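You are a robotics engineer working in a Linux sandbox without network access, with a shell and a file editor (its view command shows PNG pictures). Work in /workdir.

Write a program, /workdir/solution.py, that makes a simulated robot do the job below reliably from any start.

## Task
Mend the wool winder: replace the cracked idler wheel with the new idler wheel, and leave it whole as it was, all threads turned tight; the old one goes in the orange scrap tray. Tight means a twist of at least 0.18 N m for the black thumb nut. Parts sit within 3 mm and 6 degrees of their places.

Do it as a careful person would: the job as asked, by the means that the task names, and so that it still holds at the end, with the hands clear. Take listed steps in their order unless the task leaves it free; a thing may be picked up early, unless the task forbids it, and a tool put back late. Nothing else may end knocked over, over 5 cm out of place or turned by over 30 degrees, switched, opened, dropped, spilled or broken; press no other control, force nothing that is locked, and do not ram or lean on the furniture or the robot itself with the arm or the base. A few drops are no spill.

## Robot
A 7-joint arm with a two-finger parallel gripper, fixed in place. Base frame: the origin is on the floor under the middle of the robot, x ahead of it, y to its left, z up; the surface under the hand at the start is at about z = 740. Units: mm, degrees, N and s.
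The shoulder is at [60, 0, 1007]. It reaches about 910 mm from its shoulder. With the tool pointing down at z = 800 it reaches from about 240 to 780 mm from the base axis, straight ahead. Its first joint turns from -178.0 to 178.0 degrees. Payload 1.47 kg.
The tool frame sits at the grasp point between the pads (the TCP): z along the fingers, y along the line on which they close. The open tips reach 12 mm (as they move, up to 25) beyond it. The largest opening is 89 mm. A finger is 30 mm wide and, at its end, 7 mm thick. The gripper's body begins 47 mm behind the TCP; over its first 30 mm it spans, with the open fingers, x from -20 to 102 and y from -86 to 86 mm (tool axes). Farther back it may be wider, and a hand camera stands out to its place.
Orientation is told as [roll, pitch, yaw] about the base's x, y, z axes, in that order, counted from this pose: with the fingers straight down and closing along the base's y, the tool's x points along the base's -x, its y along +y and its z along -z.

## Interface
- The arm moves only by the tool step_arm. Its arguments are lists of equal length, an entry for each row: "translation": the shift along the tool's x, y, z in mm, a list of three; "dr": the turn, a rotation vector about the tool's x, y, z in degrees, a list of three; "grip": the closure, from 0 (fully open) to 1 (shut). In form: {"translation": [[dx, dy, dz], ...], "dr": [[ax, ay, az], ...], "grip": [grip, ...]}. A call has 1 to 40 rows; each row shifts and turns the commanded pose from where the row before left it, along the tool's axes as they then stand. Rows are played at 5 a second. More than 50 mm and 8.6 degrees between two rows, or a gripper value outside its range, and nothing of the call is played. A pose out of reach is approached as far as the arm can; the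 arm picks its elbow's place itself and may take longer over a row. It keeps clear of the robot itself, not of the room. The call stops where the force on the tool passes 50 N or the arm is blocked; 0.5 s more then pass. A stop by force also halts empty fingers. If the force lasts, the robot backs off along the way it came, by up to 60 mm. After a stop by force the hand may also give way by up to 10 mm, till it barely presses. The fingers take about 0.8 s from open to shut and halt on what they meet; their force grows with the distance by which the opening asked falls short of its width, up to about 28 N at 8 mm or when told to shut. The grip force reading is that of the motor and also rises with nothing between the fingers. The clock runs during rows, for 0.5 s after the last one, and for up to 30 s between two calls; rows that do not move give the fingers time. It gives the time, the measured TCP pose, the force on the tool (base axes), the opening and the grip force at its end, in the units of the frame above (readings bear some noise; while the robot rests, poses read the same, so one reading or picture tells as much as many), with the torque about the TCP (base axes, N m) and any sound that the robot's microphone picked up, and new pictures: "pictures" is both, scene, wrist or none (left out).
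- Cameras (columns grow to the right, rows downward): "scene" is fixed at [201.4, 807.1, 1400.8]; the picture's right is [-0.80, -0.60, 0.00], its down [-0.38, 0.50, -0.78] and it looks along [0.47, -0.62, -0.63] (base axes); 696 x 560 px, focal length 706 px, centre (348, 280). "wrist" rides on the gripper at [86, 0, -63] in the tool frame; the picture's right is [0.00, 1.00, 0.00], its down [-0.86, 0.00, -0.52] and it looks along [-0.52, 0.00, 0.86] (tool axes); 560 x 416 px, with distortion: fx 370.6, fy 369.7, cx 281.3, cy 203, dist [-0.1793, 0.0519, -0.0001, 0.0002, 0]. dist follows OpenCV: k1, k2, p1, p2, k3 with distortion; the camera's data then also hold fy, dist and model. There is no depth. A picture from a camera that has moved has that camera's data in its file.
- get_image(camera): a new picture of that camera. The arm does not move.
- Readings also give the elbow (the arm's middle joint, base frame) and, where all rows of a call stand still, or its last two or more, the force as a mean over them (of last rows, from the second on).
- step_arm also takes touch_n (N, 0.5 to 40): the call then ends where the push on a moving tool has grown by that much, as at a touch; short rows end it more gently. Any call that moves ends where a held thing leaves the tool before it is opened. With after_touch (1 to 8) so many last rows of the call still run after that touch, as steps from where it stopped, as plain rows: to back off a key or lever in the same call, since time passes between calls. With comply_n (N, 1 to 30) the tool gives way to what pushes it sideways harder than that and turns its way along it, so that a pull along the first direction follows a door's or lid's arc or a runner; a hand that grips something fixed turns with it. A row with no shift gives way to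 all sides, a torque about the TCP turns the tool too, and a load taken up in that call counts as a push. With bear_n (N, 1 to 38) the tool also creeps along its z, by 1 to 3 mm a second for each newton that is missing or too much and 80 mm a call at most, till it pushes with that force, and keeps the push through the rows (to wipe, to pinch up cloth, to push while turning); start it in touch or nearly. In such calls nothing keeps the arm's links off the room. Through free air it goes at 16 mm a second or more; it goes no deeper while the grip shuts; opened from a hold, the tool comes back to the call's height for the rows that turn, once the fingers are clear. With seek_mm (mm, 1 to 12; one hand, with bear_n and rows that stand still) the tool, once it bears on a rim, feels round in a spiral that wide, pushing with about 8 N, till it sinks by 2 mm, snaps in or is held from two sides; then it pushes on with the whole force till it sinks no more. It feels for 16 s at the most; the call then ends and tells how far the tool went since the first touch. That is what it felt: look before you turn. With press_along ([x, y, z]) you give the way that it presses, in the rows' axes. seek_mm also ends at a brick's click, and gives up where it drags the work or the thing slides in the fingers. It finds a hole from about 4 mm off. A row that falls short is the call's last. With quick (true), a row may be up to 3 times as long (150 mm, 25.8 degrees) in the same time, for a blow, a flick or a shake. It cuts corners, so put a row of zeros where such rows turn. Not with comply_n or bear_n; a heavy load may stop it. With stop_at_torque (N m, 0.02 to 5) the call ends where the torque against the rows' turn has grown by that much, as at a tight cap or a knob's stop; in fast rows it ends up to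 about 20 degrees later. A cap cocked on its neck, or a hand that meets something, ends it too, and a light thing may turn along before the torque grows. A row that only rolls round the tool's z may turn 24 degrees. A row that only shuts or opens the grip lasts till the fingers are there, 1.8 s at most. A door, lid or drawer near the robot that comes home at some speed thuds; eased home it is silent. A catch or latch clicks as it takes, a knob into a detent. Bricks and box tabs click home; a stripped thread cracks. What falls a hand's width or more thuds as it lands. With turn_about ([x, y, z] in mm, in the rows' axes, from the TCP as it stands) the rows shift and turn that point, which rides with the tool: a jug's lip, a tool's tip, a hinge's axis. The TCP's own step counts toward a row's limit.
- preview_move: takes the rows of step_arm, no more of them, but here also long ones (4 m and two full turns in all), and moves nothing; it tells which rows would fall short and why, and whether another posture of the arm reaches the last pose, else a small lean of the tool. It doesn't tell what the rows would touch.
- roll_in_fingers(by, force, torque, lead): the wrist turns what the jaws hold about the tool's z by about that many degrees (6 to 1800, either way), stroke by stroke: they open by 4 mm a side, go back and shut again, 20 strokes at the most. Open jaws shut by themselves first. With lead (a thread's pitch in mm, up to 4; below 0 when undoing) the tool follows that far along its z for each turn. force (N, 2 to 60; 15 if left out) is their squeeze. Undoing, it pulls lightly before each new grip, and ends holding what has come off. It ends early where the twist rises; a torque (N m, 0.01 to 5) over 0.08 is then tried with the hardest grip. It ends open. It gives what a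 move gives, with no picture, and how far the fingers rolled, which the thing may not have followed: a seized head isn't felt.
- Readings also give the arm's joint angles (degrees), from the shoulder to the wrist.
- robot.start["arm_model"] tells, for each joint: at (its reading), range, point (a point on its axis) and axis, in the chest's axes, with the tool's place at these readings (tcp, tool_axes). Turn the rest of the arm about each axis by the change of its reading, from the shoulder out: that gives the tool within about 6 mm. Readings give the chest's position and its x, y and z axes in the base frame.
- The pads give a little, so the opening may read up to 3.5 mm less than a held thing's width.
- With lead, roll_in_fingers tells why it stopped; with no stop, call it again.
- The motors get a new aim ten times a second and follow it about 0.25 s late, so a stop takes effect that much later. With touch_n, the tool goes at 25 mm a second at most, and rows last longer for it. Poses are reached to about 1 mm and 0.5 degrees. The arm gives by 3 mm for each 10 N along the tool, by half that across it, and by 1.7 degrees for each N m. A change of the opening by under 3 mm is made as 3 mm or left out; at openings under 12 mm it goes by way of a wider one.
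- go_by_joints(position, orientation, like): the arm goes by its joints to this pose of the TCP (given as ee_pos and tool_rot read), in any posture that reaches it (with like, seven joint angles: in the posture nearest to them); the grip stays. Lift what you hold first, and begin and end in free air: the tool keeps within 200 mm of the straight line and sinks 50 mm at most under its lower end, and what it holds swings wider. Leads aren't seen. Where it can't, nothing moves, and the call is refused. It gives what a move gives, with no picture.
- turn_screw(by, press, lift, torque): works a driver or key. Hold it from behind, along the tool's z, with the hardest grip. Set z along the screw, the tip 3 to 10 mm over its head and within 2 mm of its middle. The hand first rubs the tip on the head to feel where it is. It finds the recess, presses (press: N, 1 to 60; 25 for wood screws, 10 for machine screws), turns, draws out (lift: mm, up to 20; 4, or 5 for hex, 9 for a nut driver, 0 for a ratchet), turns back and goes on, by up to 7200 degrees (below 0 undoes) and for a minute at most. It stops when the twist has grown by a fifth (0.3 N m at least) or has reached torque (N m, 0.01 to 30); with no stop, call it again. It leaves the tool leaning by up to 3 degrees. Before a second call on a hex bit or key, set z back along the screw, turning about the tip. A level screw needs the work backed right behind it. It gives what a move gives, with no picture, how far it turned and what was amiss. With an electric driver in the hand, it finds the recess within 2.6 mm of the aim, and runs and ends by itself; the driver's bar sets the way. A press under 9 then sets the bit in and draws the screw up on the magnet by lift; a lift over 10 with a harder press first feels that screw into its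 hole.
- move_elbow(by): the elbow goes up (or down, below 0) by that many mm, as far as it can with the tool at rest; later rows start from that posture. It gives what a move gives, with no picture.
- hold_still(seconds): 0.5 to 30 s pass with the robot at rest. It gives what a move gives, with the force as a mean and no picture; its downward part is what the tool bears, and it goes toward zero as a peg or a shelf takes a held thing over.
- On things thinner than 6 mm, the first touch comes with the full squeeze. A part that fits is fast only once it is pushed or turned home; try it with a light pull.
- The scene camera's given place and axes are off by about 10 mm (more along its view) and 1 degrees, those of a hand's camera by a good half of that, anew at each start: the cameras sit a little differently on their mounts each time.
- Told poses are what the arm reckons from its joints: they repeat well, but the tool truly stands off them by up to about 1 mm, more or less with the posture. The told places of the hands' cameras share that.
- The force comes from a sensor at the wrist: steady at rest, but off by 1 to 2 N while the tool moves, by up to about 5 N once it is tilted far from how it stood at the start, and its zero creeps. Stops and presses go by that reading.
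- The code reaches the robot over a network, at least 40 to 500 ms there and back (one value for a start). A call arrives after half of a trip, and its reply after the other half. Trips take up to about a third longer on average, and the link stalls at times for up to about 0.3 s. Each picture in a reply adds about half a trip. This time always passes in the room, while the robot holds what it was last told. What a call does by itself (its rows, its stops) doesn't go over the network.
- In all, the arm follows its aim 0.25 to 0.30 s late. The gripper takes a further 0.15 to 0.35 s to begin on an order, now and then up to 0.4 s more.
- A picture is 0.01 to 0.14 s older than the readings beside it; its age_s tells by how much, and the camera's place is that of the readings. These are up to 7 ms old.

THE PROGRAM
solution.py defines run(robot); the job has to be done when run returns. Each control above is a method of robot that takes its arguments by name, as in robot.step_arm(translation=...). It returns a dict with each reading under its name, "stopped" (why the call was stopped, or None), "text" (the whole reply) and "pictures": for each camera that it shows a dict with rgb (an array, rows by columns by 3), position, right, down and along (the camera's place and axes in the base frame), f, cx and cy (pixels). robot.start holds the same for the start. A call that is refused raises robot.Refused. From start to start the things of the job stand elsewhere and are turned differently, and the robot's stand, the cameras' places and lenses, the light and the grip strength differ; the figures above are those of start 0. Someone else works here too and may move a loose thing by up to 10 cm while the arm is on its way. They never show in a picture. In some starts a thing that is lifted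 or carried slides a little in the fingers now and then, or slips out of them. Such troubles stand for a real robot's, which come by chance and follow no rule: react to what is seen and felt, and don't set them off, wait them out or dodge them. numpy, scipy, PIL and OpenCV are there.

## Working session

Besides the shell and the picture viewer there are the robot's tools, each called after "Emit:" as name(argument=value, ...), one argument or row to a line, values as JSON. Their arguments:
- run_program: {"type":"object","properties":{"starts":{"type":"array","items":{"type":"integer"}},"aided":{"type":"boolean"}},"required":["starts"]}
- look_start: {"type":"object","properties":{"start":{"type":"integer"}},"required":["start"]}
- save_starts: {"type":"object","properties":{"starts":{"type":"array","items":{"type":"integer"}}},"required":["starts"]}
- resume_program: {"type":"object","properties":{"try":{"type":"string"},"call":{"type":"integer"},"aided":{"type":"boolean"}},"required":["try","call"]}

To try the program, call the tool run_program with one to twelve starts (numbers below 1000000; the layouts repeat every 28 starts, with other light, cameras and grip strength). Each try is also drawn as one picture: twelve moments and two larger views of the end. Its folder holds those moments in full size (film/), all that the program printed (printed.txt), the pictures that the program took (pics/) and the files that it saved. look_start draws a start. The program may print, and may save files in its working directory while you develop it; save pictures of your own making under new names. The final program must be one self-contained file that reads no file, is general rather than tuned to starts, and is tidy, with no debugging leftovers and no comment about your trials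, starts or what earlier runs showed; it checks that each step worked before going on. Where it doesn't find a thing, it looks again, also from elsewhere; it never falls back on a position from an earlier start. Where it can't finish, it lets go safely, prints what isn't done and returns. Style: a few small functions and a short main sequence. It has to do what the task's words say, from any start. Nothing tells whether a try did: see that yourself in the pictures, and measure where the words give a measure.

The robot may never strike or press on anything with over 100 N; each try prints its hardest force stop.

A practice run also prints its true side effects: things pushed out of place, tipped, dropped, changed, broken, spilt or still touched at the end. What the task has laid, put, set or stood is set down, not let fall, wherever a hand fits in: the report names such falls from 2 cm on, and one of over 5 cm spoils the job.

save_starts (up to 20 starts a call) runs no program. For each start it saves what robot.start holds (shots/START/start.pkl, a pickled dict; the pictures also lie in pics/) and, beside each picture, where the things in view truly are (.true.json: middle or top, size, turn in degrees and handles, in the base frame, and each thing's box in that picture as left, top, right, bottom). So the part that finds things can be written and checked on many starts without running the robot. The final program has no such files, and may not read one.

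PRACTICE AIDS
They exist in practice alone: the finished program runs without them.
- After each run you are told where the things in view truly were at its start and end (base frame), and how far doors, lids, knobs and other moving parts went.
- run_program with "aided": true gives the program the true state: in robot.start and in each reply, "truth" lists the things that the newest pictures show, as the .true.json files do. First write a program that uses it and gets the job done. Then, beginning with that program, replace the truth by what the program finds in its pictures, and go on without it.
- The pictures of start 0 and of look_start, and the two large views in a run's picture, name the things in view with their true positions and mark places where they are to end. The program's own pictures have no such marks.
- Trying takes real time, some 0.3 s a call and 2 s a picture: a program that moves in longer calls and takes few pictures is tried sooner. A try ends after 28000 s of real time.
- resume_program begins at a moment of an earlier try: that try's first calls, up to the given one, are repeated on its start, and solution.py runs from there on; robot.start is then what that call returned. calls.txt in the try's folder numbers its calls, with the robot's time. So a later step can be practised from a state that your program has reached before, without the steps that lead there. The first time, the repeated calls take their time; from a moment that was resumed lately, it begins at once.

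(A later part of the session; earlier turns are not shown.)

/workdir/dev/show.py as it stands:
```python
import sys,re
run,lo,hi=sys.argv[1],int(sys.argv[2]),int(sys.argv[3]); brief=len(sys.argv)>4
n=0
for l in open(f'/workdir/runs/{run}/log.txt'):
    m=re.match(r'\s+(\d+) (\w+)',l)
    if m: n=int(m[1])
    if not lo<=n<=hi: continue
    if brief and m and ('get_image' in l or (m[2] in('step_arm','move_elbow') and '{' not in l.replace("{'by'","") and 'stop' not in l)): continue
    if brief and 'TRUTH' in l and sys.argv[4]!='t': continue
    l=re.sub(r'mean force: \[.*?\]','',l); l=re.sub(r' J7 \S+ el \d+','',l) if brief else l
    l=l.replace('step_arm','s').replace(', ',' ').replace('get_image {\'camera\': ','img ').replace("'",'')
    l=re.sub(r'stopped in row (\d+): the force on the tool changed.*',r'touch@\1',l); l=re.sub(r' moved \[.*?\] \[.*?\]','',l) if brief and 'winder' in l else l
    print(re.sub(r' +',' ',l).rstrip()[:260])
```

Emit:
run_program(
  starts=[189,192,193,195,179,182,183,186,187,188,190,191],
)

```text
start 189: the program ran to its end; ended at 855 s after 275 calls; force stops 0; side effects: none; picture: runs/023_start189/film.png
truly, at the start (base frame, mm): wool winder base middle [636.0, 328.0, 791.0], turned -95.0 degrees; crank wheel middle [642.0, 402.0, 784.0], turned -95.0 degrees; cone spindle middle [632.0, 280.0, 795.0], turned -95.0 degrees; new idler wheel middle [602.0, 567.0, 751.0], turned -120.0 degrees; wheel guard middle [636.0, 328.0, 782.0], turned -95.0 degrees; blue winding cone middle [632.0, 280.0, 850.0], turned -95.0 degrees; black thumb nut middle [636.0, 328.0, 793.0], turned -95.0 degrees; cracked idler wheel middle [636.0, 328.0, 770.0], turned -95.0 degrees; orange scrap tray inside top [606.0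, 6.0, 744.0], turned -110.0 degrees
truly, at the end (base frame, mm): wool winder base middle [635.0, 328.0, 791.0], turned -95.0 degrees; crank wheel middle [642.0, 402.0, 784.0], turned -95.0 degrees; cone spindle middle [631.0, 279.0, 795.0], turned -95.0 degrees; wheel guard middle [635.0, 327.0, 782.0], turned -100.0 degrees; blue winding cone middle [632.0, 280.0, 850.0], turned -95.0 degrees; black thumb nut middle [635.0, 328.0, 793.0], turned -111.0 degrees; cracked idler wheel middle [607.0, 6.0, 751.0], turned 160.0 degrees; orange scrap tray inside top [606.0, 6.0, 744.0], turned -110.0 degrees; winder leaflet middle [862.0, 323.0, 873.0], turned -97.0 degrees; orange scrap tray middle [606.0, 6.0, 755.0], turned -110.0 degrees; white spares dish middle [602.0, 567.0, 744.0], turned -120.0 degrees
#276 real 1689.469087600708 cpu 17.748413612

start 192: the program ran to its end; ended at 863 s after 272 calls; force stops 0; side effects: none; picture: runs/023_start192/film.png
truly, at the start (base frame, mm): wool winder base middle [643.0, 194.0, 791.0], turned -69.0 degrees; crank wheel middle [616.0, 264.0, 784.0], turned -69.0 degrees; cone spindle middle [661.0, 149.0, 795.0], turned -69.0 degrees; new idler wheel middle [603.0, 469.0, 751.0], turned -69.0 degrees; wheel guard middle [643.0, 194.0, 782.0], turned -69.0 degrees; blue winding cone middle [661.0, 149.0, 850.0], turned -69.0 degrees; black thumb nut middle [643.0, 194.0, 793.0], turned -69.0 degrees; cracked idler wheel middle [643.0, 194.0, 770.0], turned -69.0 degrees; orange scrap tray inside top [642.0, -56.0, 744.0], turned -99.0 degrees; orange scrap tray middle [642.0, -56.0, 755.0], turned -99.0 degrees
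truly, at the end (base frame, mm): wool winder base middle [643.0, 194.0, 791.0], turned -69.0 degrees; crank wheel middle [616.0, 264.0, 784.0], turned -69.0 degrees; cone spindle middle [660.0, 149.0, 795.0], turned -69.0 degrees; new idler wheel middle [643.0, 194.0, 770.0], turned -33.0 degrees; wheel guard middle [644.0, 193.0, 782.0], turned -63.0 degrees; blue winding cone middle [660.0, 149.0, 850.0], turned -54.0 degrees; black thumb nut middle [643.0, 194.0, 793.0], turned -77.0 degrees; cracked idler wheel middle [642.0, -56.0, 751.0], turned 172.0 degrees; orange scrap tray inside top [642.0, -56.0, 744.0], turned -99.0 degrees; winder leaflet middle [883.0, 136.0, 873.0], turned -89.0 degrees; orange scrap tray middle [642.0, -56.0, 755.0], turned -99.0 degrees
#273 real 1675.7744736671448 cpu 17.806713759

start 193: the program ran to its end; ended at 894 s after 275 calls; force stops 0; side effects: none; picture: runs/023_start193/film.png
truly, at the start (base frame, mm): wool winder base middle [646.0, 263.0, 791.0], turned -105.0 degrees; crank wheel middle [665.0, 335.0, 784.0], turned -105.0 degrees; cone spindle middle [633.0, 217.0, 795.0], turned -105.0 degrees; new idler wheel middle [561.0, 517.0, 751.0], turned -96.0 degrees; wheel guard middle [646.0, 263.0, 782.0], turned -105.0 degrees; blue winding cone middle [633.0, 217.0, 850.0], turned -105.0 degrees; black thumb nut middle [646.0, 263.0, 793.0], turned -105.0 degrees; cracked idler wheel middle [646.0, 263.0, 770.0], turned -105.0 degrees; orange scrap tray inside top [624.0, -4.0, 744.0], turned -100.0 degrees; orange scrap tray middle [624.0, -4.0, 755.0], turned -100.0 degrees
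truly, at the end (base frame, mm): wool winder base middle [645.0, 263.0, 791.0], turned -105.0 degrees; crank wheel middle [665.0, 335.0, 784.0], turned -106.0 degrees; cone spindle middle [633.0, 217.0, 795.0], turned -112.0 degrees; new idler wheel middle [645.0, 262.0, 770.0], turned -67.0 degrees; wheel guard middle [645.0, 263.0, 782.0], turned -107.0 degrees; blue winding cone middle [633.0, 217.0, 850.0], turned -105.0 degrees; black thumb nut middle [645.0, 263.0, 793.0], turned -112.0 degrees; cracked idler wheel middle [624.0, -5.0, 751.0], turned 170.0 degrees; orange scrap tray inside top [624.0, -4.0, 744.0], turned -100.0 degrees; winder leaflet middle [869.0, 191.0, 873.0], turned -89.0 degrees; orange scrap tray middle [624.0, -4.0, 755.0], turned -100.0 degrees; white spares dish middle [562.0, 517.0, 744.0], turned -96.0 degrees
#276 real 1721.0806112289429 cpu 17.778831954

start 195: the program ran to its end; ended at 883 s after 281 calls; force stops 0; side effects: none; picture: runs/023_start195/film.png
truly, at the start (base frame, mm): wool winder base middle [656.0, 325.0, 791.0], turned -95.0 degrees; crank wheel middle [662.0, 400.0, 784.0], turned -95.0 degrees; cone spindle middle [652.0, 277.0, 795.0], turned -95.0 degrees; new idler wheel middle [635.0, 644.0, 751.0], turned -83.0 degrees; wheel guard middle [656.0, 325.0, 782.0], turned -95.0 degrees; blue winding cone middle [652.0, 277.0, 850.0], turned -95.0 degrees; black thumb nut middle [656.0, 325.0, 793.0], turned -95.0 degrees; cracked idler wheel middle [656.0, 325.0, 770.0], turned -95.0 degrees; orange scrap tray inside top [612.0, 71.0, 744.0], turned -97.0 degrees
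truly, at the end (base frame, mm): wool winder base middle [656.0, 325.0, 791.0], turned -95.0 degrees; crank wheel middle [662.0, 399.0, 784.0], turned -95.0 degrees; cone spindle middle [652.0, 277.0, 795.0], turned -95.0 degrees; new idler wheel middle [655.0, 325.0, 770.0], turned -57.0 degrees; wheel guard middle [656.0, 326.0, 782.0], turned -131.0 degrees; blue winding cone middle [652.0, 278.0, 850.0], turned -95.0 degrees; black thumb nut middle [656.0, 325.0, 793.0], turned -108.0 degrees; cracked idler wheel middle [612.0, 70.0, 751.0], turned 173.0 degrees; orange scrap tray inside top [613.0, 71.0, 744.0], turned -97.0 degrees; winder leaflet middle [856.0, 385.0, 873.0], turned -89.0 degrees; orange scrap tray middle [613.0, 71.0, 755.0], turned -97.0 degrees
#87 wheel guard: stopped in row 2: the force on the tool changed by as much as was asked; the commanded pose now lies on the row's line, as far along as the tool got
#282 real 1788.779715538025 cpu 18.830535693

start 179: the program ran to its end; ended at 882 s after 259 calls; force stops 0; side effects: none; picture: runs/023_start179/film.png
truly, at the start (base frame, mm): wool winder base middle [538.0, 158.0, 791.0], turned 104.0 degrees; crank wheel middle [556.0, 85.0, 784.0], turned 104.0 degrees; cone spindle middle [526.0, 205.0, 795.0], turned 104.0 degrees; new idler wheel middle [622.0, -98.0, 751.0], turned 118.0 degrees; wheel guard middle [538.0, 158.0, 782.0], turned 104.0 degrees; blue winding cone middle [526.0, 205.0, 850.0], turned 104.0 degrees; black thumb nut middle [538.0, 158.0, 793.0], turned 104.0 degrees; cracked idler wheel middle [538.0, 158.0, 770.0], turned 104.0 degrees; orange scrap tray inside top [568.0, 448.0, 744.0], turned 113.0 degrees; white spares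 dish middle [622.0, -98.0, 744.0], turned 118.0 degrees; winder leaflet middle [337.0, 298.0, 873.0], turned 91.0 degrees
truly, at the end (base frame, mm): wool winder base middle [537.0, 158.0, 791.0], turned 104.0 degrees; crank wheel middle [555.0, 85.0, 784.0], turned 104.0 degrees; cone spindle middle [526.0, 205.0, 795.0], turned 103.0 degrees; new idler wheel middle [538.0, 158.0, 770.0], turned 102.0 degrees; wheel guard middle [537.0, 157.0, 782.0], turned -54.0 degrees; blue winding cone middle [526.0, 205.0, 850.0], turned 104.0 degrees; black thumb nut middle [537.0, 158.0, 793.0], turned 140.0 degrees; cracked idler wheel middle [568.0, 449.0, 751.0], turned -157.0 degrees; orange scrap tray inside top [568.0, 448.0, 744.0], turned 113.0 degrees; winder leaflet middle [337.0, 298.0, 873.0], turned 91.0 degrees; orange scrap tray middle [568.0, 448.0, 755.0], turned 113.0 degrees
#260 real 1706.8904104232788 cpu 17.301018989

start 182: the program ran to its end; ended at 909 s after 285 calls; force stops 0; side effects: none; picture: runs/023_start182/film.png
truly, at the start (base frame, mm): wool winder base middle [608.0, 290.0, 791.0], turned 142.0 degrees; crank wheel middle [667.0, 245.0, 784.0], turned 142.0 degrees; cone spindle middle [570.0, 320.0, 795.0], turned 142.0 degrees; new idler wheel middle [817.0, 158.0, 751.0], turned 105.0 degrees; wheel guard middle [608.0, 290.0, 782.0], turned 142.0 degrees; blue winding cone middle [570.0, 320.0, 850.0], turned 142.0 degrees; black thumb nut middle [608.0, 290.0, 793.0], turned 142.0 degrees; cracked idler wheel middle [608.0, 290.0, 770.0], turned 142.0 degrees; orange scrap tray inside top [417.0, 562.0, 744.0], turned 133.0 degrees; winder leaflet middle [471.0, 152.0, 873.0], turned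 136.0 degrees
truly, at the end (base frame, mm): wool winder base middle [608.0, 291.0, 791.0], turned 142.0 degrees; crank wheel middle [667.0, 245.0, 784.0], turned 142.0 degrees; cone spindle middle [570.0, 320.0, 795.0], turned 137.0 degrees; new idler wheel middle [608.0, 291.0, 770.0], turned 82.0 degrees; wheel guard middle [609.0, 291.0, 782.0], turned 143.0 degrees; blue winding cone middle [570.0, 320.0, 850.0], turned 128.0 degrees; black thumb nut middle [608.0, 291.0, 793.0], turned 132.0 degrees; cracked idler wheel middle [417.0, 563.0, 751.0], turned -138.0 degrees; orange scrap tray inside top [418.0, 562.0, 744.0], turned 133.0 degrees; winder leaflet middle [471.0, 152.0, 873.0], turned 136.0 degrees; orange scrap tray middle [418.0, 562.0, 755.0], turned 133.0 degrees; white spares dish middle [817.0, 159.0, 744.0], turned 105.0 degrees
#286 real 1811.0266761779785 cpu 34.634300557

start 183: the program ran to its end; ended at 854 s after 274 calls; force stops 0; side effects: none; picture: runs/023_start183/film.png
truly, at the start (base frame, mm): wool winder base middle [507.0, 395.0, 791.0], turned 155.0 degrees; crank wheel middle [575.0, 364.0, 784.0], turned 155.0 degrees; cone spindle middle [463.0, 416.0, 795.0], turned 155.0 degrees; new idler wheel middle [777.0, 208.0, 751.0], turned 115.0 degrees; wheel guard middle [507.0, 395.0, 782.0], turned 155.0 degrees; blue winding cone middle [463.0, 416.0, 850.0], turned 155.0 degrees; black thumb nut middle [507.0, 395.0, 793.0], turned 155.0 degrees; cracked idler wheel middle [507.0, 395.0, 770.0], turned 155.0 degrees; orange scrap tray inside top [348.0, 572.0, 744.0], turned 120.0 degrees; winder leaflet middle [378.0, 217.0, 873.0], turned 136.0 degrees; orange scrap tray middle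 [348.0, 572.0, 755.0], turned 120.0 degrees
truly, at the end (base frame, mm): wool winder base middle [507.0, 395.0, 791.0], turned 155.0 degrees; crank wheel middle [575.0, 364.0, 784.0], turned 155.0 degrees; cone spindle middle [463.0, 416.0, 795.0], turned 159.0 degrees; new idler wheel middle [507.0, 395.0, 770.0], turned 91.0 degrees; wheel guard middle [508.0, 395.0, 782.0], turned 132.0 degrees; blue winding cone middle [463.0, 416.0, 850.0], turned 155.0 degrees; black thumb nut middle [507.0, 395.0, 793.0], turned 147.0 degrees; cracked idler wheel middle [347.0, 572.0, 751.0], turned -149.0 degrees; orange scrap tray inside top [348.0, 572.0, 744.0], turned 120.0 degrees; winder leaflet middle [378.0, 217.0, 873.0], turned 136.0 degrees; orange scrap tray middle [348.0, 572.0, 755.0], turned 120.0 degrees
#275 real 1621.3011553287506 cpu 17.634610875

start 186: the program ran to its end; ended at 931 s after 287 calls; force stops 0; side effects: none; picture: runs/023_start186/film.png
truly, at the start (base frame, mm): wool winder base middle [440.0, -492.0, 791.0], turned 59.0 degrees; crank wheel middle [401.0, -555.0, 784.0], turned 59.0 degrees; cone spindle middle [465.0, -451.0, 795.0], turned 59.0 degrees; new idler wheel middle [257.0, -659.0, 751.0], turned 40.0 degrees; wheel guard middle [440.0, -492.0, 782.0], turned 59.0 degrees; blue winding cone middle [465.0, -451.0, 850.0], turned 59.0 degrees; black thumb nut middle [440.0, -492.0, 793.0], turned 59.0 degrees; cracked idler wheel middle [440.0, -492.0, 770.0], turned 59.0 degrees; orange scrap tray inside top [659.0, -263.0, 744.0], turned 69.0 degrees; winder leaflet middle [284.0, -307.0, 873.0], turned 45.0 degrees
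truly, at the end (base frame, mm): wool winder base middle [440.0, -492.0, 791.0], turned 59.0 degrees; crank wheel middle [401.0, -555.0, 784.0], turned 59.0 degrees; cone spindle middle [465.0, -450.0, 795.0], turned 59.0 degrees; new idler wheel middle [440.0, -491.0, 770.0], turned 102.0 degrees; wheel guard middle [440.0, -493.0, 782.0], turned 51.0 degrees; blue winding cone middle [465.0, -450.0, 850.0], turned 59.0 degrees; black thumb nut middle [440.0, -492.0, 793.0], turned 52.0 degrees; cracked idler wheel middle [659.0, -263.0, 751.0], turned 159.0 degrees; orange scrap tray inside top [659.0, -263.0, 744.0], turned 69.0 degrees; winder leaflet middle [284.0, -307.0, 873.0], turned 45.0 degrees; orange scrap tray middle [659.0, -263.0, 755.0], turned 69.0 degrees; white spares dish middle [257.0, -658.0, 744.0], turned 40.0 degrees
#108 cracked idler wheel: it has slipped out of the fingers
#288 real 1688.2299480438232 cpu 17.471378585

start 187: the program ran to its end; ended at 850 s after 304 calls; force stops 0; side effects: none; picture: runs/023_start187/film.png
truly, at the start (base frame, mm): wool winder base middle [573.0, 328.0, 791.0], turned 120.0 degrees; crank wheel middle [610.0, 264.0, 784.0], turned 120.0 degrees; cone spindle middle [549.0, 370.0, 795.0], turned 120.0 degrees; new idler wheel middle [856.0, 240.0, 751.0], turned 117.0 degrees; wheel guard middle [573.0, 328.0, 782.0], turned 120.0 degrees; blue winding cone middle [549.0, 370.0, 850.0], turned 120.0 degrees; black thumb nut middle [573.0, 328.0, 793.0], turned 120.0 degrees; cracked idler wheel middle [573.0, 328.0, 770.0], turned 120.0 degrees; orange scrap tray inside top [415.0, 514.0, 744.0], turned 134.0 degrees; winder leaflet middle [427.0, 173.0, 873.0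], turned 136.0 degrees
truly, at the end (base frame, mm): wool winder base middle [573.0, 328.0, 791.0], turned 120.0 degrees; crank wheel middle [610.0, 264.0, 784.0], turned 120.0 degrees; cone spindle middle [549.0, 370.0, 795.0], turned 120.0 degrees; new idler wheel middle [856.0, 240.0, 751.0], turned 117.0 degrees; wheel guard middle [708.0, 46.0, 744.0], turned 90.0 degrees; blue winding cone middle [678.0, 151.0, 784.0], turned 89.0 degrees; black thumb nut middle [724.0, 242.0, 746.0], turned 134.0 degrees; cracked idler wheel middle [415.0, 514.0, 751.0], turned -136.0 degrees; orange scrap tray inside top [415.0, 514.0, 744.0], turned 134.0 degrees; white spares dish middle [856.0, 240.0, 744.0], turned 117.0 degrees
#98 wheel guard: stopped in row 3: the force on the tool changed by as much as was asked; the commanded pose now lies on the row's line, as far along as the tool got
#142 new idler wheel: it was not between the fingers
#161 new idler wheel: stopped in row 2: the arm was blocked; the commanded pose is now the measured one
#183 new idler wheel: it was not between the fingers
#212 new idler wheel: it was not between the fingers
#242 new idler wheel: it was not between the fingers
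#271 new idler wheel: it was not between the fingers
#301 new idler wheel: it was not between the fingers
#305 Not done: put on the new idler wheel
#305 Not done: put on the wheel guard
#305 Not done: put on the black thumb nut
#305 Not done: put on the blue winding cone
#305 real 1301.7343997955322 cpu 25.99404866

start 188: the program ran to its end; ended at 847 s after 280 calls; force stops 0; side effects: none; picture: runs/023_start188/film.png
truly, at the start (base frame, mm): wool winder base middle [589.0, 145.0, 791.0], turned 84.0 degrees; crank wheel middle [580.0, 71.0, 784.0], turned 84.0 degrees; cone spindle middle [594.0, 194.0, 795.0], turned 84.0 degrees; new idler wheel middle [678.0, -126.0, 751.0], turned 88.0 degrees; wheel guard middle [589.0, 145.0, 782.0], turned 84.0 degrees; blue winding cone middle [594.0, 194.0, 850.0], turned 84.0 degrees; black thumb nut middle [589.0, 145.0, 793.0], turned 84.0 degrees; cracked idler wheel middle [589.0, 145.0, 770.0], turned 84.0 degrees; orange scrap tray inside top [617.0, 394.0, 744.0], turned 94.0 degrees; winder leaflet middle [406.0, 117.0, 873.0], turned 90.0 degrees; white spares dish middle [678.0, -126.0, 744.0], turned 88.0 degrees
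truly, at the end (base frame, mm): wool winder base middle [588.0, 145.0, 791.0], turned 83.0 degrees; crank wheel middle [580.0, 71.0, 784.0], turned 83.0 degrees; cone spindle middle [594.0, 194.0, 795.0], turned 78.0 degrees; new idler wheel middle [588.0, 145.0, 770.0], turned 82.0 degrees; wheel guard middle [588.0, 144.0, 782.0], turned 63.0 degrees; blue winding cone middle [594.0, 193.0, 850.0], turned 82.0 degrees; black thumb nut middle [588.0, 145.0, 793.0], turned 77.0 degrees; cracked idler wheel middle [616.0, 394.0, 751.0], turned -176.0 degrees; orange scrap tray inside top [617.0, 394.0, 744.0], turned 94.0 degrees; winder leaflet middle [406.0, 117.0, 873.0], turned 90.0 degrees; orange scrap tray middle [617.0, 394.0, 755.0], turned 94.0 degrees
#281 real 1730.6166167259216 cpu 16.727776932

start 190: the program ran to its end; ended at 865 s after 257 calls; force stops 0; side effects: none; picture: runs/023_start190/film.png
truly, at the start (base frame, mm): wool winder base middle [600.0, 122.0, 791.0], turned 92.0 degrees; crank wheel middle [603.0, 47.0, 784.0], turned 92.0 degrees; cone spindle middle [598.0, 170.0, 795.0], turned 92.0 degrees; new idler wheel middle [639.0, -191.0, 751.0], turned 62.0 degrees; wheel guard middle [600.0, 122.0, 782.0], turned 92.0 degrees; blue winding cone middle [598.0, 170.0, 850.0], turned 92.0 degrees; black thumb nut middle [600.0, 122.0, 793.0], turned 92.0 degrees; cracked idler wheel middle [600.0, 122.0, 770.0], turned 92.0 degrees; orange scrap tray inside top [597.0, 399.0, 744.0], turned 104.0 degrees; winder leaflet middle [416.0, 70.0, 873.0], turned 90.0 degrees
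truly, at the end (base frame, mm): wool winder base middle [600.0, 122.0, 791.0], turned 92.0 degrees; crank wheel middle [603.0, 47.0, 784.0], turned 92.0 degrees; cone spindle middle [598.0, 170.0, 795.0], turned 93.0 degrees; new idler wheel middle [601.0, 122.0, 770.0], turned 94.0 degrees; wheel guard middle [600.0, 121.0, 782.0], turned 133.0 degrees; blue winding cone middle [597.0, 170.0, 850.0], turned 91.0 degrees; black thumb nut middle [600.0, 122.0, 793.0], turned 125.0 degrees; cracked idler wheel middle [597.0, 399.0, 751.0], turned -166.0 degrees; orange scrap tray inside top [597.0, 399.0, 744.0], turned 104.0 degrees; winder leaflet middle [416.0, 70.0, 873.0], turned 90.0 degrees; orange scrap tray middle [597.0, 399.0, 755.0], turned 104.0 degrees
#258 real 1684.1399273872375 cpu 18.047201245

start 191: the program ran to its end; ended at 946 s after 317 calls; force stops 0; side effects: none; picture: runs/023_start191/film.png
truly, at the start (base frame, mm): wool winder base middle [625.0, 21.0, 791.0], turned 104.0 degrees; crank wheel middle [643.0, -51.0, 784.0], turned 104.0 degrees; cone spindle middle [614.0, 68.0, 795.0], turned 104.0 degrees; new idler wheel middle [749.0, -212.0, 751.0], turned 124.0 degrees; wheel guard middle [625.0, 21.0, 782.0], turned 104.0 degrees; blue winding cone middle [614.0, 68.0, 850.0], turned 104.0 degrees; black thumb nut middle [625.0, 21.0, 793.0], turned 104.0 degrees; cracked idler wheel middle [625.0, 21.0, 770.0], turned 104.0 degrees; orange scrap tray inside top [653.0, 282.0, 744.0], turned 83.0 degrees; winder leaflet middle [420.0, -10.0, 873.0], turned 90.0 degrees
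truly, at the end (base frame, mm): wool winder base middle [625.0, 21.0, 791.0], turned 104.0 degrees; crank wheel middle [642.0, -51.0, 784.0], turned 104.0 degrees; cone spindle middle [613.0, 68.0, 795.0], turned 104.0 degrees; new idler wheel middle [625.0, 21.0, 770.0], turned 63.0 degrees; wheel guard middle [625.0, 20.0, 782.0], turned 70.0 degrees; blue winding cone middle [614.0, 67.0, 850.0], turned 103.0 degrees; black thumb nut middle [625.0, 21.0, 793.0], turned 76.0 degrees; cracked idler wheel middle [652.0, 283.0, 751.0], turned 172.0 degrees; orange scrap tray inside top [653.0, 282.0, 744.0], turned 83.0 degrees; winder leaflet middle [420.0, -10.0, 873.0], turned 90.0 degrees; orange scrap tray middle [653.0, 282.0, 755.0], turned 83.0 degrees; white spares dish middle [749.0, -213.0, 744.0], turned 124.0 degrees
#318 real 1866.0543789863586 cpu 18.254712406
```

```bash
cd /workdir && python3 dev/show.py 023_start187 128 186
```

```text
 128 s 5 t 450.9 p [412.4 513.6 862.0] r [0.0 -0.1 -135.9] F [0.2 -0.1 0.0] Tz 0.0 o 66.0 J7 17.4 el 1213
 129 s 1 {touch_n: 8} t 451.7 p [413.3 513.5 862.0] r [0.0 0.0 -135.9] F [0.4 0.0 0.0] Tz -0.01 o 66.0 J7 17.3 el 1213
 130 img wrist}
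 fit orange scrap tray 1 0.89 [413.4 514.3 740. ] moved [ 0.2 -0.6 0. ] [0. 0. 0.1]
 SPOT orange scrap tray True like 0.79
 131 img wrist}
 fit cracked idler wheel 1 0.89 [413.3 514.8 744. ] moved [0.1 0.7 0. ] [0. 0. 0.]
 fit cracked idler wheel 1 0.00 [571.5 329.7 763. ] moved [-0. -0. 0.] [ 0. 0. -0.]
 SPOT cracked idler wheel True like 0.87
STEP put_on new idler wheel
 132 s 15 t 455.9 p [671.7 345.7 900.8] r [3.7 25.6 -175.7] F [0.0 -0.4 0.2] Tz 0.01 o 66.0 J7 43.2 el 1215
 133 s 7 t 458.0 p [811.4 255.1 901.6] r [-0.2 39.7 165.0] F [-0.6 -0.2 0.6] Tz 0.04 o 66.0 J7 56.2 el 1146
 134 s 5 {touch_n: 8} t 461.8 p [811.1 255.5 824.1] r [-0.1 39.8 165.2] F [-0.2 -0.4 0.0] Tz 0.04 o 66.0 J7 60.9 el 1114
 135 img wrist}
 fit new idler wheel 1 0.97 [856.4 241.5 744. ] moved [ 2.1 -2.3 0. ] [0. 0. 0.]
 fit new idler wheel 1 0.00 [571.5 329.7 763. ] moved [-0. -0. 0.] [ 0. 0. -0.]
 SPOT new idler wheel True like 0.55
 136 s 1 t 463.1 p [811.0 255.5 824.0] r [-0.1 39.8 165.2] F [-0.2 -0.4 0.0] Tz 0.04 o 70.0 J7 60.9 el 1114
 137 s 2 t 464.1 p [811.0 255.5 824.0] r [-0.1 39.8 165.2] F [-0.3 -0.3 0.1] Tz 0.03 o 70.0 J7 60.9 el 1114
 138 s 2 t 465.1 p [839.6 246.2 825.1] r [-0.2 40.2 164.7] F [-0.5 0.2 -0.2] Tz -0.01 o 70.0 J7 57.3 el 1083
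 139 s 3 {touch_n: 8} t 467.3 p [840.5 245.9 791.3] r [-0.2 40.3 164.7] F [-0.2 -0.3 0.3] Tz 0.03 o 70.0 J7 58.9 el 1062
 140 img wrist}
 fit new idler wheel 1 0.88 [856.5 241.5 744. ] moved [ 0.1 -0. 0. ] [0. 0. 0.]
 141 s 7 {touch_n: 5} t 470.1 p [848.3 241.6 804.9] r [-0.9 40.8 164.4] F [-0.4 -0.6 -0.2] Tz 0.04 o 70.0 J7 57.4 el 1063 the upper arm leant on something up to 56 N;hardest press of base trunk or arm so far: 55 N;stops so far: 1;stopped in row 6: the arm was 
PRINT new idler wheel: it was not between the fingers
 142 s 1 t 471.3 p [848.0 241.8 804.8] r [-1.0 40.9 164.4] F [-0.3 -0.4 0.1] Tz 0.04 o 84.0 J7 57.6 el 1063 ;hardest press of base trunk or arm so far: 55 N;stops so far: 1
 143 s 2 t 472.3 p [848.0 241.8 804.9] r [-1.0 40.9 164.4] F [-0.3 -0.3 0.0] Tz 0.03 o 84.0 J7 57.6 el 1063 ;hardest press of base trunk or arm so far: 55 N;stops so far: 1
 144 s 12 t 475.3 p [848.7 242.1 860.7] r [-1.0 40.9 164.4] F [-0.2 -0.4 -0.2] Tz 0.04 o 84.0 J7 54.5 el 1091 hardest press of base trunk or arm so far: 55 N;stops so far: 1
 145 s 1 t 476.5 p [848.7 242.0 860.7] r [-1.0 40.9 164.4] F [-0.3 -0.4 -0.2] Tz 0.04 o 70.0 J7 54.5 el 1091 ;hardest press of base trunk or arm so far: 55 N;stops so far: 1
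 146 s 2 t 477.5 p [848.7 242.0 860.7] r [-1.0 40.9 164.4] F [-0.2 -0.5 -0.2] Tz 0.05 o 70.0 J7 54.5 el 1091 ;hardest press of base trunk or arm so far: 55 N;stops so far: 1
 147 s 30 t 484.1 p [753.7 190.6 1066.7] r [-11.3 -11.1 61.4] F [0.2 -0.3 0.0] Tz 0.01 o 70.0 J7 131.5 el 1175 hardest press of base trunk or arm so far: 55 N;stops so far: 1
 148 img wrist}
 149 s 18 t 488.5 p [794.6 203.7 1066.6] r [-18.1 17.1 147.7] F [-0.1 0.1 0.0] Tz -0.01 o 70.0 J7 44.5 el 1167 hardest press of base trunk or arm so far: 55 N;stops so far: 1
 150 img wrist}
 151 s 18 t 492.9 p [782.5 244.2 1067.2] r [18.2 17.1 -113.5] F [0.0 -0.3 0.0] Tz 0.01 o 70.0 J7 -42.1 el 1166 hardest press of base trunk or arm so far: 55 N;stops so far: 1
 152 img wrist}
 153 s 18 t 497.3 p [741.7 231.0 1066.4] r [11.3 -11.3 -27.4] F [0.3 0.0 0.0] Tz -0.01 o 70.0 J7 -129.4 el 1174 hardest press of base trunk or arm so far: 55 N;stops so far: 1
 154 img wrist}
 fit new idler wheel 4 0.11 [572.5 328.3 763. ] moved [-1.7 -0.1 0. ] [ 0. 0. -0.]
 search new idler wheel 4 0.63 [855.4 242.7 744. ]
 fit new idler wheel 4 0.96 [855.8 242.4 744. ] moved [ 0.4 -0.3 0. ] [0. 0. 0.]
 fit new idler wheel 4 0.96 [855.8 242.4 744. ] moved [ 0.4 -0.3 0. ] [0. 0. 0.]
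 fit new idler wheel 4 0.96 [855.8 242.4 744. ] moved [-2.9 1. 0. ] [0. 0. 0.]
 fit new idler wheel 4 0.96 [855.8 242.4 744. ] moved [0.4 4.4 0. ] [0. 0. 0.]
 fit new idler wheel 4 0.96 [855.8 242.4 744. ] moved [ 5.1 -0.3 0. ] [0. 0. 0.]
 fit new idler wheel 4 0.96 [855.8 242.4 744. ] moved [ 3.1 -3.6 0. ] [0. 0. 0.]
 fit new idler wheel 4 0.26 [536.2 120.7 740. ] moved [0.2 0. 0. ] [0. 0. 0.]
 SPOT new idler wheel True like 0.63
 155 s 15 t 502.2 p [814.4 201.0 1065.7] r [14.9 39.5 -99.3] F [0.0 0.1 -0.1] Tz 0.01 o 70.0 J7 -70.6 el 1157 hardest press of base trunk or arm so far: 55 N;stops so far: 1
 156 s 3 t 503.6 p [827.9 194.6 1065.8] r [0.0 48.1 -119.9] F [-0.3 -0.1 -0.3] Tz -0.01 o 70.0 J7 -60.3 el 1145 hardest press of base trunk or arm so far: 55 N;stops so far: 1
 157 s 11 {touch_n: 8} t 514.3 p [827.9 194.3 817.2] r [0.1 48.1 -119.8] F [-0.3 -0.2 0.0] Tz -0.01 o 70.0 J7 -80.0 el 1085 hardest press of base trunk or arm so far: 55 N;stops so far: 1
 158 img wrist}
 fit new idler wheel 1 0.97 [855.9 242.8 744. ] moved [0.2 0.5 0. ] [0. 0. 0.]
 fit new idler wheel 1 0.00 [571.5 329.7 763. ] moved [-0. -0. 0.] [ 0. 0. -0.]
 SPOT new idler wheel True like 0.84
 159 s 2 t 515.6 p [845.2 221.9 820.2] r [0.2 48.1 -119.7] F [-0.4 -0.1 -0.2] Tz -0.02 o 70.0 J7 -75.4 el 1057 the forearm leant on something up to 8 N;hardest press of base trunk or arm so far: 55 N;stops so far: 1
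 160 s 3 {touch_n: 8} t 517.5 p [848.9 222.6 810.2] r [1.0 48.6 -119.4] F [-0.9 0.1 -0.7] Tz -0.1 o 70.0 J7 -76.1 el 1047 the forearm leant on something up to 45 N;hardest press of base trunk or arm so far: 55 N;stops so far: 2;stopped in row 2: the arm was bl
PRINT new idler wheel: stopped in row 2: the arm was blocked; the commanded pose is now the measured one
 161 s 1 t 518.8 p [848.5 223.6 810.0] r [1.5 48.8 -119.0] F [-0.2 0.0 -0.1] Tz -0.01 o 84.0 J7 -76.7 el 1048 ;hardest press of base trunk or arm so far: 55 N;stops so far: 2
 162 s 2 t 519.8 p [848.5 223.6 810.0] r [1.5 48.8 -119.0] F [-0.3 0.0 -0.1] Tz -0.02 o 84.0 J7 -76.7 el 1048 ;hardest press of base trunk or arm so far: 55 N;stops so far: 2
 163 s 12 t 522.8 p [849.2 223.3 865.9] r [1.6 48.8 -118.9] F [-0.1 0.0 -0.3] Tz -0.01 o 84.0 J7 -73.0 el 1078 hardest press of base trunk or arm so far: 55 N;stops so far: 2
 164 s 28 t 529.2 p [541.9 336.2 1066.5] r [0.0 -0.1 -9.9] F [0.5 0.3 0.2] Tz -0.01 o 84.0 J7 -126.6 el 1249 hardest press of base trunk or arm so far: 55 N;stops so far: 2
 165 img wrist}
 166 s 18 t 533.6 p [577.7 359.1 1065.9] r [-0.2 0.1 -100.4] F [0.4 -0.1 0.0] Tz -0.02 o 84.0 J7 -40.1 el 1207 hardest press of base trunk or arm so far: 55 N;stops so far: 2
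 167 img wrist}
 168 s 18 t 538.0 p [600.4 323.9 1066.2] r [0.2 0.0 165.9] F [0.3 0.0 -0.1] Tz -0.02 o 84.0 J7 46.2 el 1207 hardest press of base trunk or arm so far: 55 N;stops so far: 2
 169 img wrist}
 170 s 18 t 542.4 p [565.1 300.2 1066.9] r [-0.1 -0.2 76.0] F [0.3 0.0 0.1] Tz -0.02 o 84.0 J7 132.7 el 1255 hardest press of base trunk or arm so far: 55 N;stops so far: 2
 171 img wrist}
 fit wool winder 4 0.85 [571.6 329.6 740. ] moved [-0.1 0. 0. ] [0. 0. 0.]
 SPOT wool winder True like 0.80
 172 s 1 t 543.9 p [565.1 300.2 1066.9] r [-0.1 -0.2 76.0] F [0.2 -0.1 0.1] Tz -0.01 o 70.0 J7 132.6 el 1255 ;hardest press of base trunk or arm so far: 55 N;stops so far: 2
 173 s 2 t 544.9 p [565.1 300.3 1066.9] r [-0.1 -0.2 76.0] F [0.4 -0.1 0.0] Tz -0.02 o 70.0 J7 132.6 el 1255 ;hardest press of base trunk or arm so far: 55 N;stops so far: 2
 174 s 15 t 548.6 p [688.1 251.6 1067.1] r [-22.3 -2.0 152.1] F [0.3 0.2 -0.1] Tz 0.01 o 70.0 J7 41.5 el 1235 hardest press of base trunk or arm so far: 55 N;stops so far: 2
 175 s 15 t 552.2 p [811.7 201.3 1065.8] r [-10.6 43.8 -134.6] F [-0.5 0.1 0.2] Tz -0.04 o 70.0 J7 -49.6 el 1165 hardest press of base trunk or arm so far: 55 N;stops so far: 2
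 176 s 2 t 553.2 p [828.5 194.8 1067.0] r [-0.3 47.8 -120.3] F [-0.2 0.2 -0.2] Tz -0.03 o 70.0 J7 -60.5 el 1144 hardest press of base trunk or arm so far: 55 N;stops so far: 2
 177 s 11 {touch_n: 8} t 564.0 p [828.6 196.2 817.0] r [-0.4 47.8 -120.5] F [-0.4 -0.1 0.0] Tz -0.02 o 70.0 J7 -80.7 el 1087 hardest press of base trunk or arm so far: 55 N;stops so far: 2
 178 img wrist}
 fit new idler wheel 1 0.97 [856. 242.7 744. ] moved [ 0.1 -0.1 0. ] [0. 0. 0.]
 fit new idler wheel 1 0.00 [571.6 329.6 763. ] moved [-0. 0. 0.] [ 0. 0. -0.]
 SPOT new idler wheel True like 0.82
 179 s 2 t 565.5 p [844.0 223.0 817.1] r [0.1 48.0 -120.0] F [-0.6 0.0 -0.4] Tz -0.05 o 70.0 J7 -76.7 el 1060 hardest press of base trunk or arm so far: 55 N;stops so far: 2
 180 s 3 {touch_n: 8} t 567.4 p [844.3 223.5 788.4] r [0.1 48.1 -120.1] F [-0.3 0.0 0.2] Tz -0.02 o 70.0 J7 -78.2 el 1040 the forearm leant on something up to 5 N;hardest press of base trunk or arm so far: 55 N;stops so far: 2
 181 img wrist}
 fit new idler wheel 1 0.89 [856.3 243. 744. ] moved [0.2 0.3 0. ] [0. 0. 0.]
 182 s 7 {touch_n: 5} t 570.0 p [855.3 224.9 811.6] r [2.1 48.8 -118.9] F [-0.4 -0.1 -0.3] Tz -0.03 o 70.0 J7 -76.7 el 1039 the forearm leant on something up to 53 N;hardest press of base trunk or arm so far: 55 N;stops so far: 3;stopped in row 5: the arm was 
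PRINT new idler wheel: it was not between the fingers
 183 s 1 t 571.3 p [855.3 225.0 811.6] r [2.1 48.8 -118.9] F [-0.4 -0.1 -0.2] Tz -0.03 o 84.0 J7 -76.7 el 1039 ;hardest press of base trunk or arm so far: 55 N;stops so far: 3
 184 s 2 t 572.3 p [855.3 225.0 811.6] r [2.1 48.8 -118.9] F [-0.3 -0.2 0.0] Tz -0.01 o 84.0 J7 -76.7 el 1039 ;hardest press of base trunk or arm so far: 55 N;stops so far: 3
 185 s 12 t 575.3 p [855.3 225.1 866.9] r [2.1 48.8 -118.9] F [-0.4 -0.1 0.0] Tz -0.02 o 84.0 J7 -73.1 el 1070 hardest press of base trunk or arm so far: 55 N;stops so far: 3
 186 s 27 t 581.3 p [542.2 336.1 1067.1] r [-0.1 0.2 -10.1] F [0.3 -0.3 0.3] Tz -0.02 o 84.0 J7 -127.5 el 1249 hardest press of base trunk or arm so far: 55 N;stops so far: 3
```

```bash
cd /workdir && python3 dev/show.py 023_start187 92 101; echo; python3 dev/show.py 023_start195 81 90; python3 dev/stat.py 023
```

```text
 92 s 6 {touch_n: 5} t 377.3 p [571.8 329.8 802.0] r [-0.1 0.0 120.4] F [0.3 -0.1 0.2] Tz -0.02 o 75.9 J7 89.8 el 1208
 93 s 1 t 379.2 p [571.9 329.8 802.4] r [0.1 -0.1 120.4] F [0.5 -0.1 0.4] Tz -0.01 o 58.1 J7 89.7 el 1207
 94 s 2 t 380.2 p [571.9 329.8 802.4] r [0.1 -0.1 120.4] F [0.5 -0.1 0.3] Tz -0.02 o 58.1 J7 89.7 el 1207
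 95 s 8 t 382.5 p [571.8 329.6 836.9] r [0.1 -0.1 120.4] F [0.4 0.1 -0.6] Tz -0.01 o 58.1 J7 89.9 el 1219
 96 s 15 t 387.6 p [663.1 48.4 862.2] r [0.0 0.0 90.3] F [0.0 0.1 -0.3] Tz -0.02 o 58.1 J7 87.9 el 1226
 97 s 4 {touch_n: 8} t 390.5 p [664.0 48.8 815.1] r [0.3 0.3 90.0] F [0.7 0.1 -0.4] Tz -0.01 o 58.1 J7 87.7 el 1211 touch@3
PRINT wheel guard: touch@3
 98 s 12 t 393.6 p [663.3 48.8 871.0] r [0.2 0.3 90.0] F [0.5 0.2 -0.4] Tz -0.01 o 58.1 J7 88.5 el 1227
 99 s 2 t 394.7 p [708.4 48.2 872.0] r [-0.2 -0.1 90.0] F [0.4 0.2 -0.2] Tz -0.02 o 58.1 J7 88.1 el 1192
 100 s 5 {touch_n: 8} t 398.8 p [708.4 48.4 788.9] r [-0.1 -0.1 90.0] F [0.6 0.1 -0.1] Tz 0.0 o 58.1 J7 87.1 el 1167
 101 s 23 {touch_n: 2.5} t 403.3 p [708.4 48.0 764.1] r [-0.1 0.0 90.0] F [0.8 0.0 0.7] Tz -0.01 o 58.1 J7 86.8 el 1156 touch@19

 81 s 6 {touch_n: 5} t 356.7 p [656.3 325.2 799.8] r [0.2 0.2 -94.7] F [-0.2 -0.2 -0.2] Tz 0.0 o 75.9 J7 -50.8 el 1141
 82 s 1 t 358.7 p [656.3 325.1 799.8] r [0.2 0.2 -94.7] F [0.0 -0.5 -0.1] Tz 0.0 o 58.1 J7 -50.8 el 1141
 83 s 2 t 359.7 p [656.3 325.1 799.8] r [0.2 0.2 -94.7] F [0.1 -0.3 0.0] Tz 0.0 o 58.1 J7 -50.8 el 1141
 84 s 9 t 362.2 p [656.0 325.2 835.5] r [0.2 0.2 -94.7] F [0.3 -0.3 -1.0] Tz 0.0 o 58.1 J7 -51.1 el 1152
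 85 s 10 t 365.4 p [522.7 223.5 884.4] r [-0.1 -0.1 -119.9] F [0.2 -0.3 -0.4] Tz 0.01 o 58.1 J7 -31.5 el 1279
 86 s 5 {touch_n: 8} t 367.9 p [523.8 224.8 850.3] r [-0.2 -0.1 -119.8] F [0.4 -0.1 0.5] Tz 0.0 o 58.1 J7 -30.9 el 1271 touch@2
PRINT wheel guard: touch@2
 87 s 12 t 371.0 p [523.3 224.4 904.9] r [0.0 0.0 -120.3] F [0.2 -0.2 -0.5] Tz -0.01 o 58.1 J7 -31.4 el 1282
 88 s 2 t 372.4 p [521.9 178.4 904.8] r [-0.1 0.0 -135.2] F [0.5 0.0 -1.0] Tz -0.01 o 58.1 J7 -22.4 el 1289
 89 s 6 {touch_n: 8} t 377.9 p [522.3 178.7 787.5] r [0.0 0.1 -135.2] F [0.1 -0.4 -0.6] Tz 0.01 o 58.1 J7 -19.9 el 1262
 90 s 24 {touch_n: 2.5} t 382.2 p [523.1 178.9 765.2] r [-0.1 0.1 -135.2] F [0.1 -0.2 0.4] Tz 0.01 o 58.1 J7 -19.4 el 1254 touch@18
023_start179 rolls -2160 2119 twist [0.25] tops [895.1, 776.9, 786.0, 799.5, 894.9] seeks [(201, 825, 820)] []
023_start182 rolls -2160 2161 twist [0.4] tops [894.7, 776.6, 785.7, 799.1, 894.5] seeks [(160, 802, 788), (226, 825, 819), (269, 888, 867)] []
023_start183 rolls -2160 2161 twist [0.36] tops [895.4, 777.2, 786.8, 800.0, 895.4] seeks [(258, 871, 867)] []
023_start186 rolls -2160 2161 twist [0.31] tops [894.7, 776.5, 786.0, 799.0, 894.6] seeks [] []
023_start187 rolls -2160 0 twist [] tops [896.5] seeks [] [(141, ['the upper arm leant on something, up to 56 N']), (159, ['the forearm leant on something, up to 8 N']), (160, ['the forearm leant on something, up to 45 N'])]
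023_start188 rolls -2160 2161 twist [0.12, 0.11, 0.11, 0.15, 0.16, 0.17, 0.16, 0.14, 0.21, 0.26, 0.27, 0.26, 0.21, 0.18, 0.21, 0.2, 0.16, 0.13, 0.15, 0.06, 0.08, 0.2, 0.27, 0.27, 0.3] tops [895.1, 777.3, 786.7, 799.8, 895.2] seeks [(264, 872, 868)] []
023_start189 rolls -2160 2161 twist [0.21, 0.31] tops [895.1, 777.1, 786.5, 799.6, 895.1] seeks [(155, 790, 791)] []
023_start190 rolls -2270 2114 twist [0.16, 0.31] tops [894.9, 776.9, 786.3, 799.3, 894.9] seeks [(241, 879, 871)] []
023_start191 rolls -2160 2197 twist [0.02, 0.02, 0.02, 0.0, 0.04, 0.0, 0.03, 0.03, 0.0, 0.03, 0.02, 0.03, 0.02, 0.01, 0.03, 0.03, 0.03, 0.03, 0.01, 0.01, 0.0, 0.03, 0.02, 0.03, 0.03, 0.02, 0.01, -0.01, 0.01, 0.03, 0.01, 0.01, 0.0, 0.0, 0.02, 0.02, 0.02, 0.02, 0.03, 0.02, 0.43] tops [894.8, 777.0, 786.3, 799.6, 894.9] seeks [] []
023_start192 rolls -2160 2161 twist [0.35] tops [895.0, 777.2, 786.5, 799.7, 895.2] seeks [] []
023_start193 rolls -2160 2161 twist [0.21, 0.21, 0.22, 0.3] tops [895.1, 777.1, 786.4, 799.6, 895.2] seeks [(259, 871, 867)] []
023_start195 rolls -2160 2161 twist [0.08, 0.07, 0.04, 0.48] tops [894.6, 776.5, 786.0, 799.2, 894.7] seeks [(156, 802, 788), (265, 887, 878)] []
```

View /workdir/runs/023_start187/film.png

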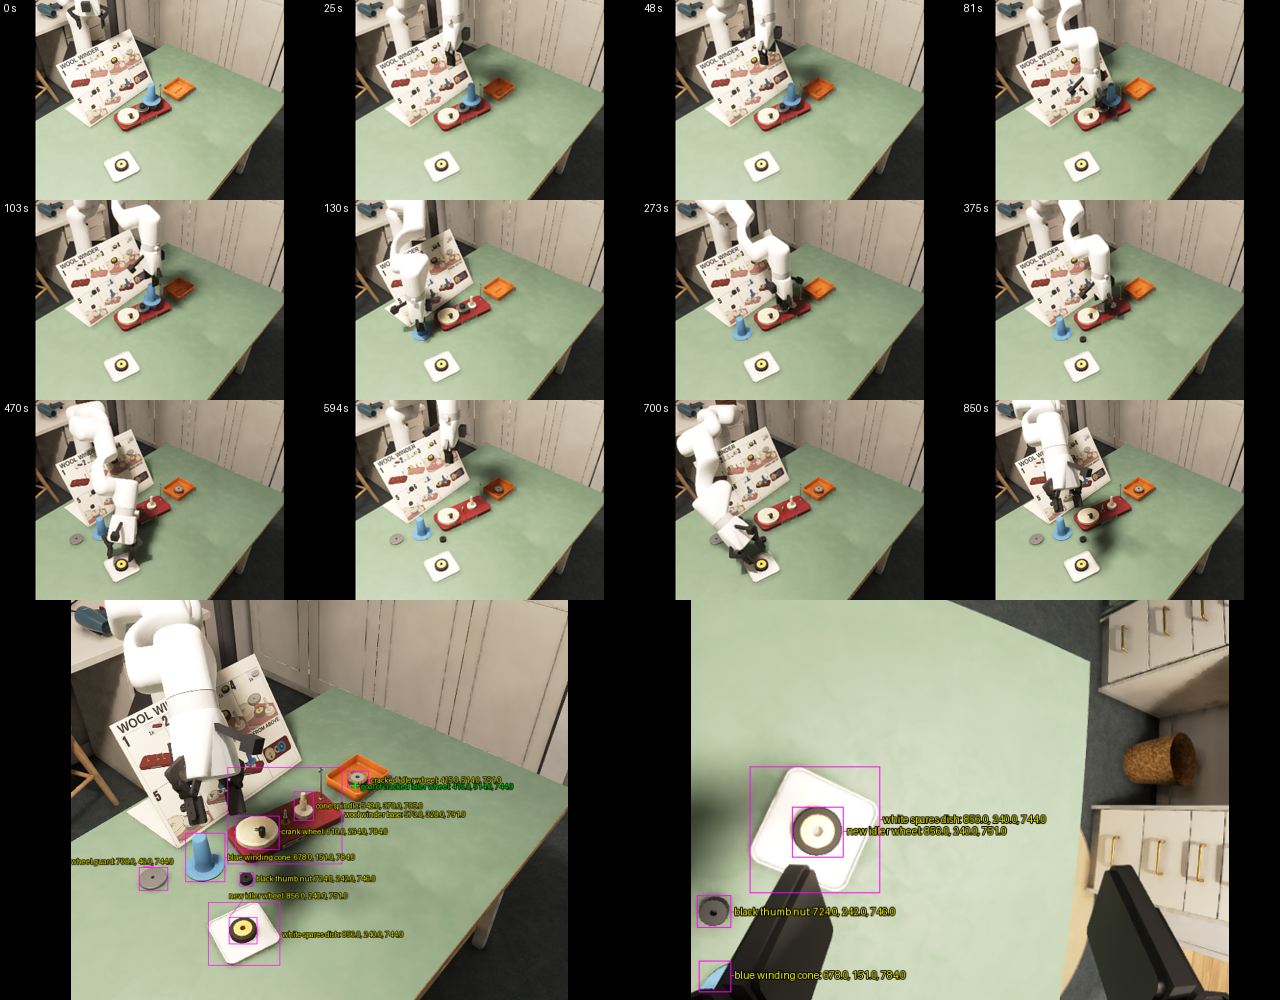

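Emit:
save_starts(
  starts=[131,159,187,215,243,271,299,327,355,383,182,210,238,266,294,322],
)

```text
shots/131: start.pkl, pics/000_scene.true.json, pics/000_wrist.true.json
shots/159: start.pkl, pics/000_scene.true.json, pics/000_wrist.true.json
shots/187: start.pkl, pics/000_scene.true.json, pics/000_wrist.true.json
shots/215: start.pkl, pics/000_scene.true.json, pics/000_wrist.true.json
shots/243: start.pkl, pics/000_scene.true.json, pics/000_wrist.true.json
shots/271: start.pkl, pics/000_scene.true.json, pics/000_wrist.true.json
shots/299: start.pkl, pics/000_scene.true.json, pics/000_wrist.true.json
shots/327: start.pkl, pics/000_scene.true.json, pics/000_wrist.true.json
shots/355: start.pkl, pics/000_scene.true.json, pics/000_wrist.true.json
shots/383: start.pkl, pics/000_scene.true.json, pics/000_wrist.true.json
shots/182: start.pkl, pics/000_scene.true.json, pics/000_wrist.true.json
start 210: the simulator could not run this start; take another
shots/238: start.pkl, pics/000_scene.true.json, pics/000_wrist.true.json
shots/266: start.pkl, pics/000_scene.true.json, pics/000_wrist.true.json
shots/294: start.pkl, pics/000_scene.true.json, pics/000_wrist.true.json
shots/322: start.pkl, pics/000_scene.true.json, pics/000_wrist.true.json
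```

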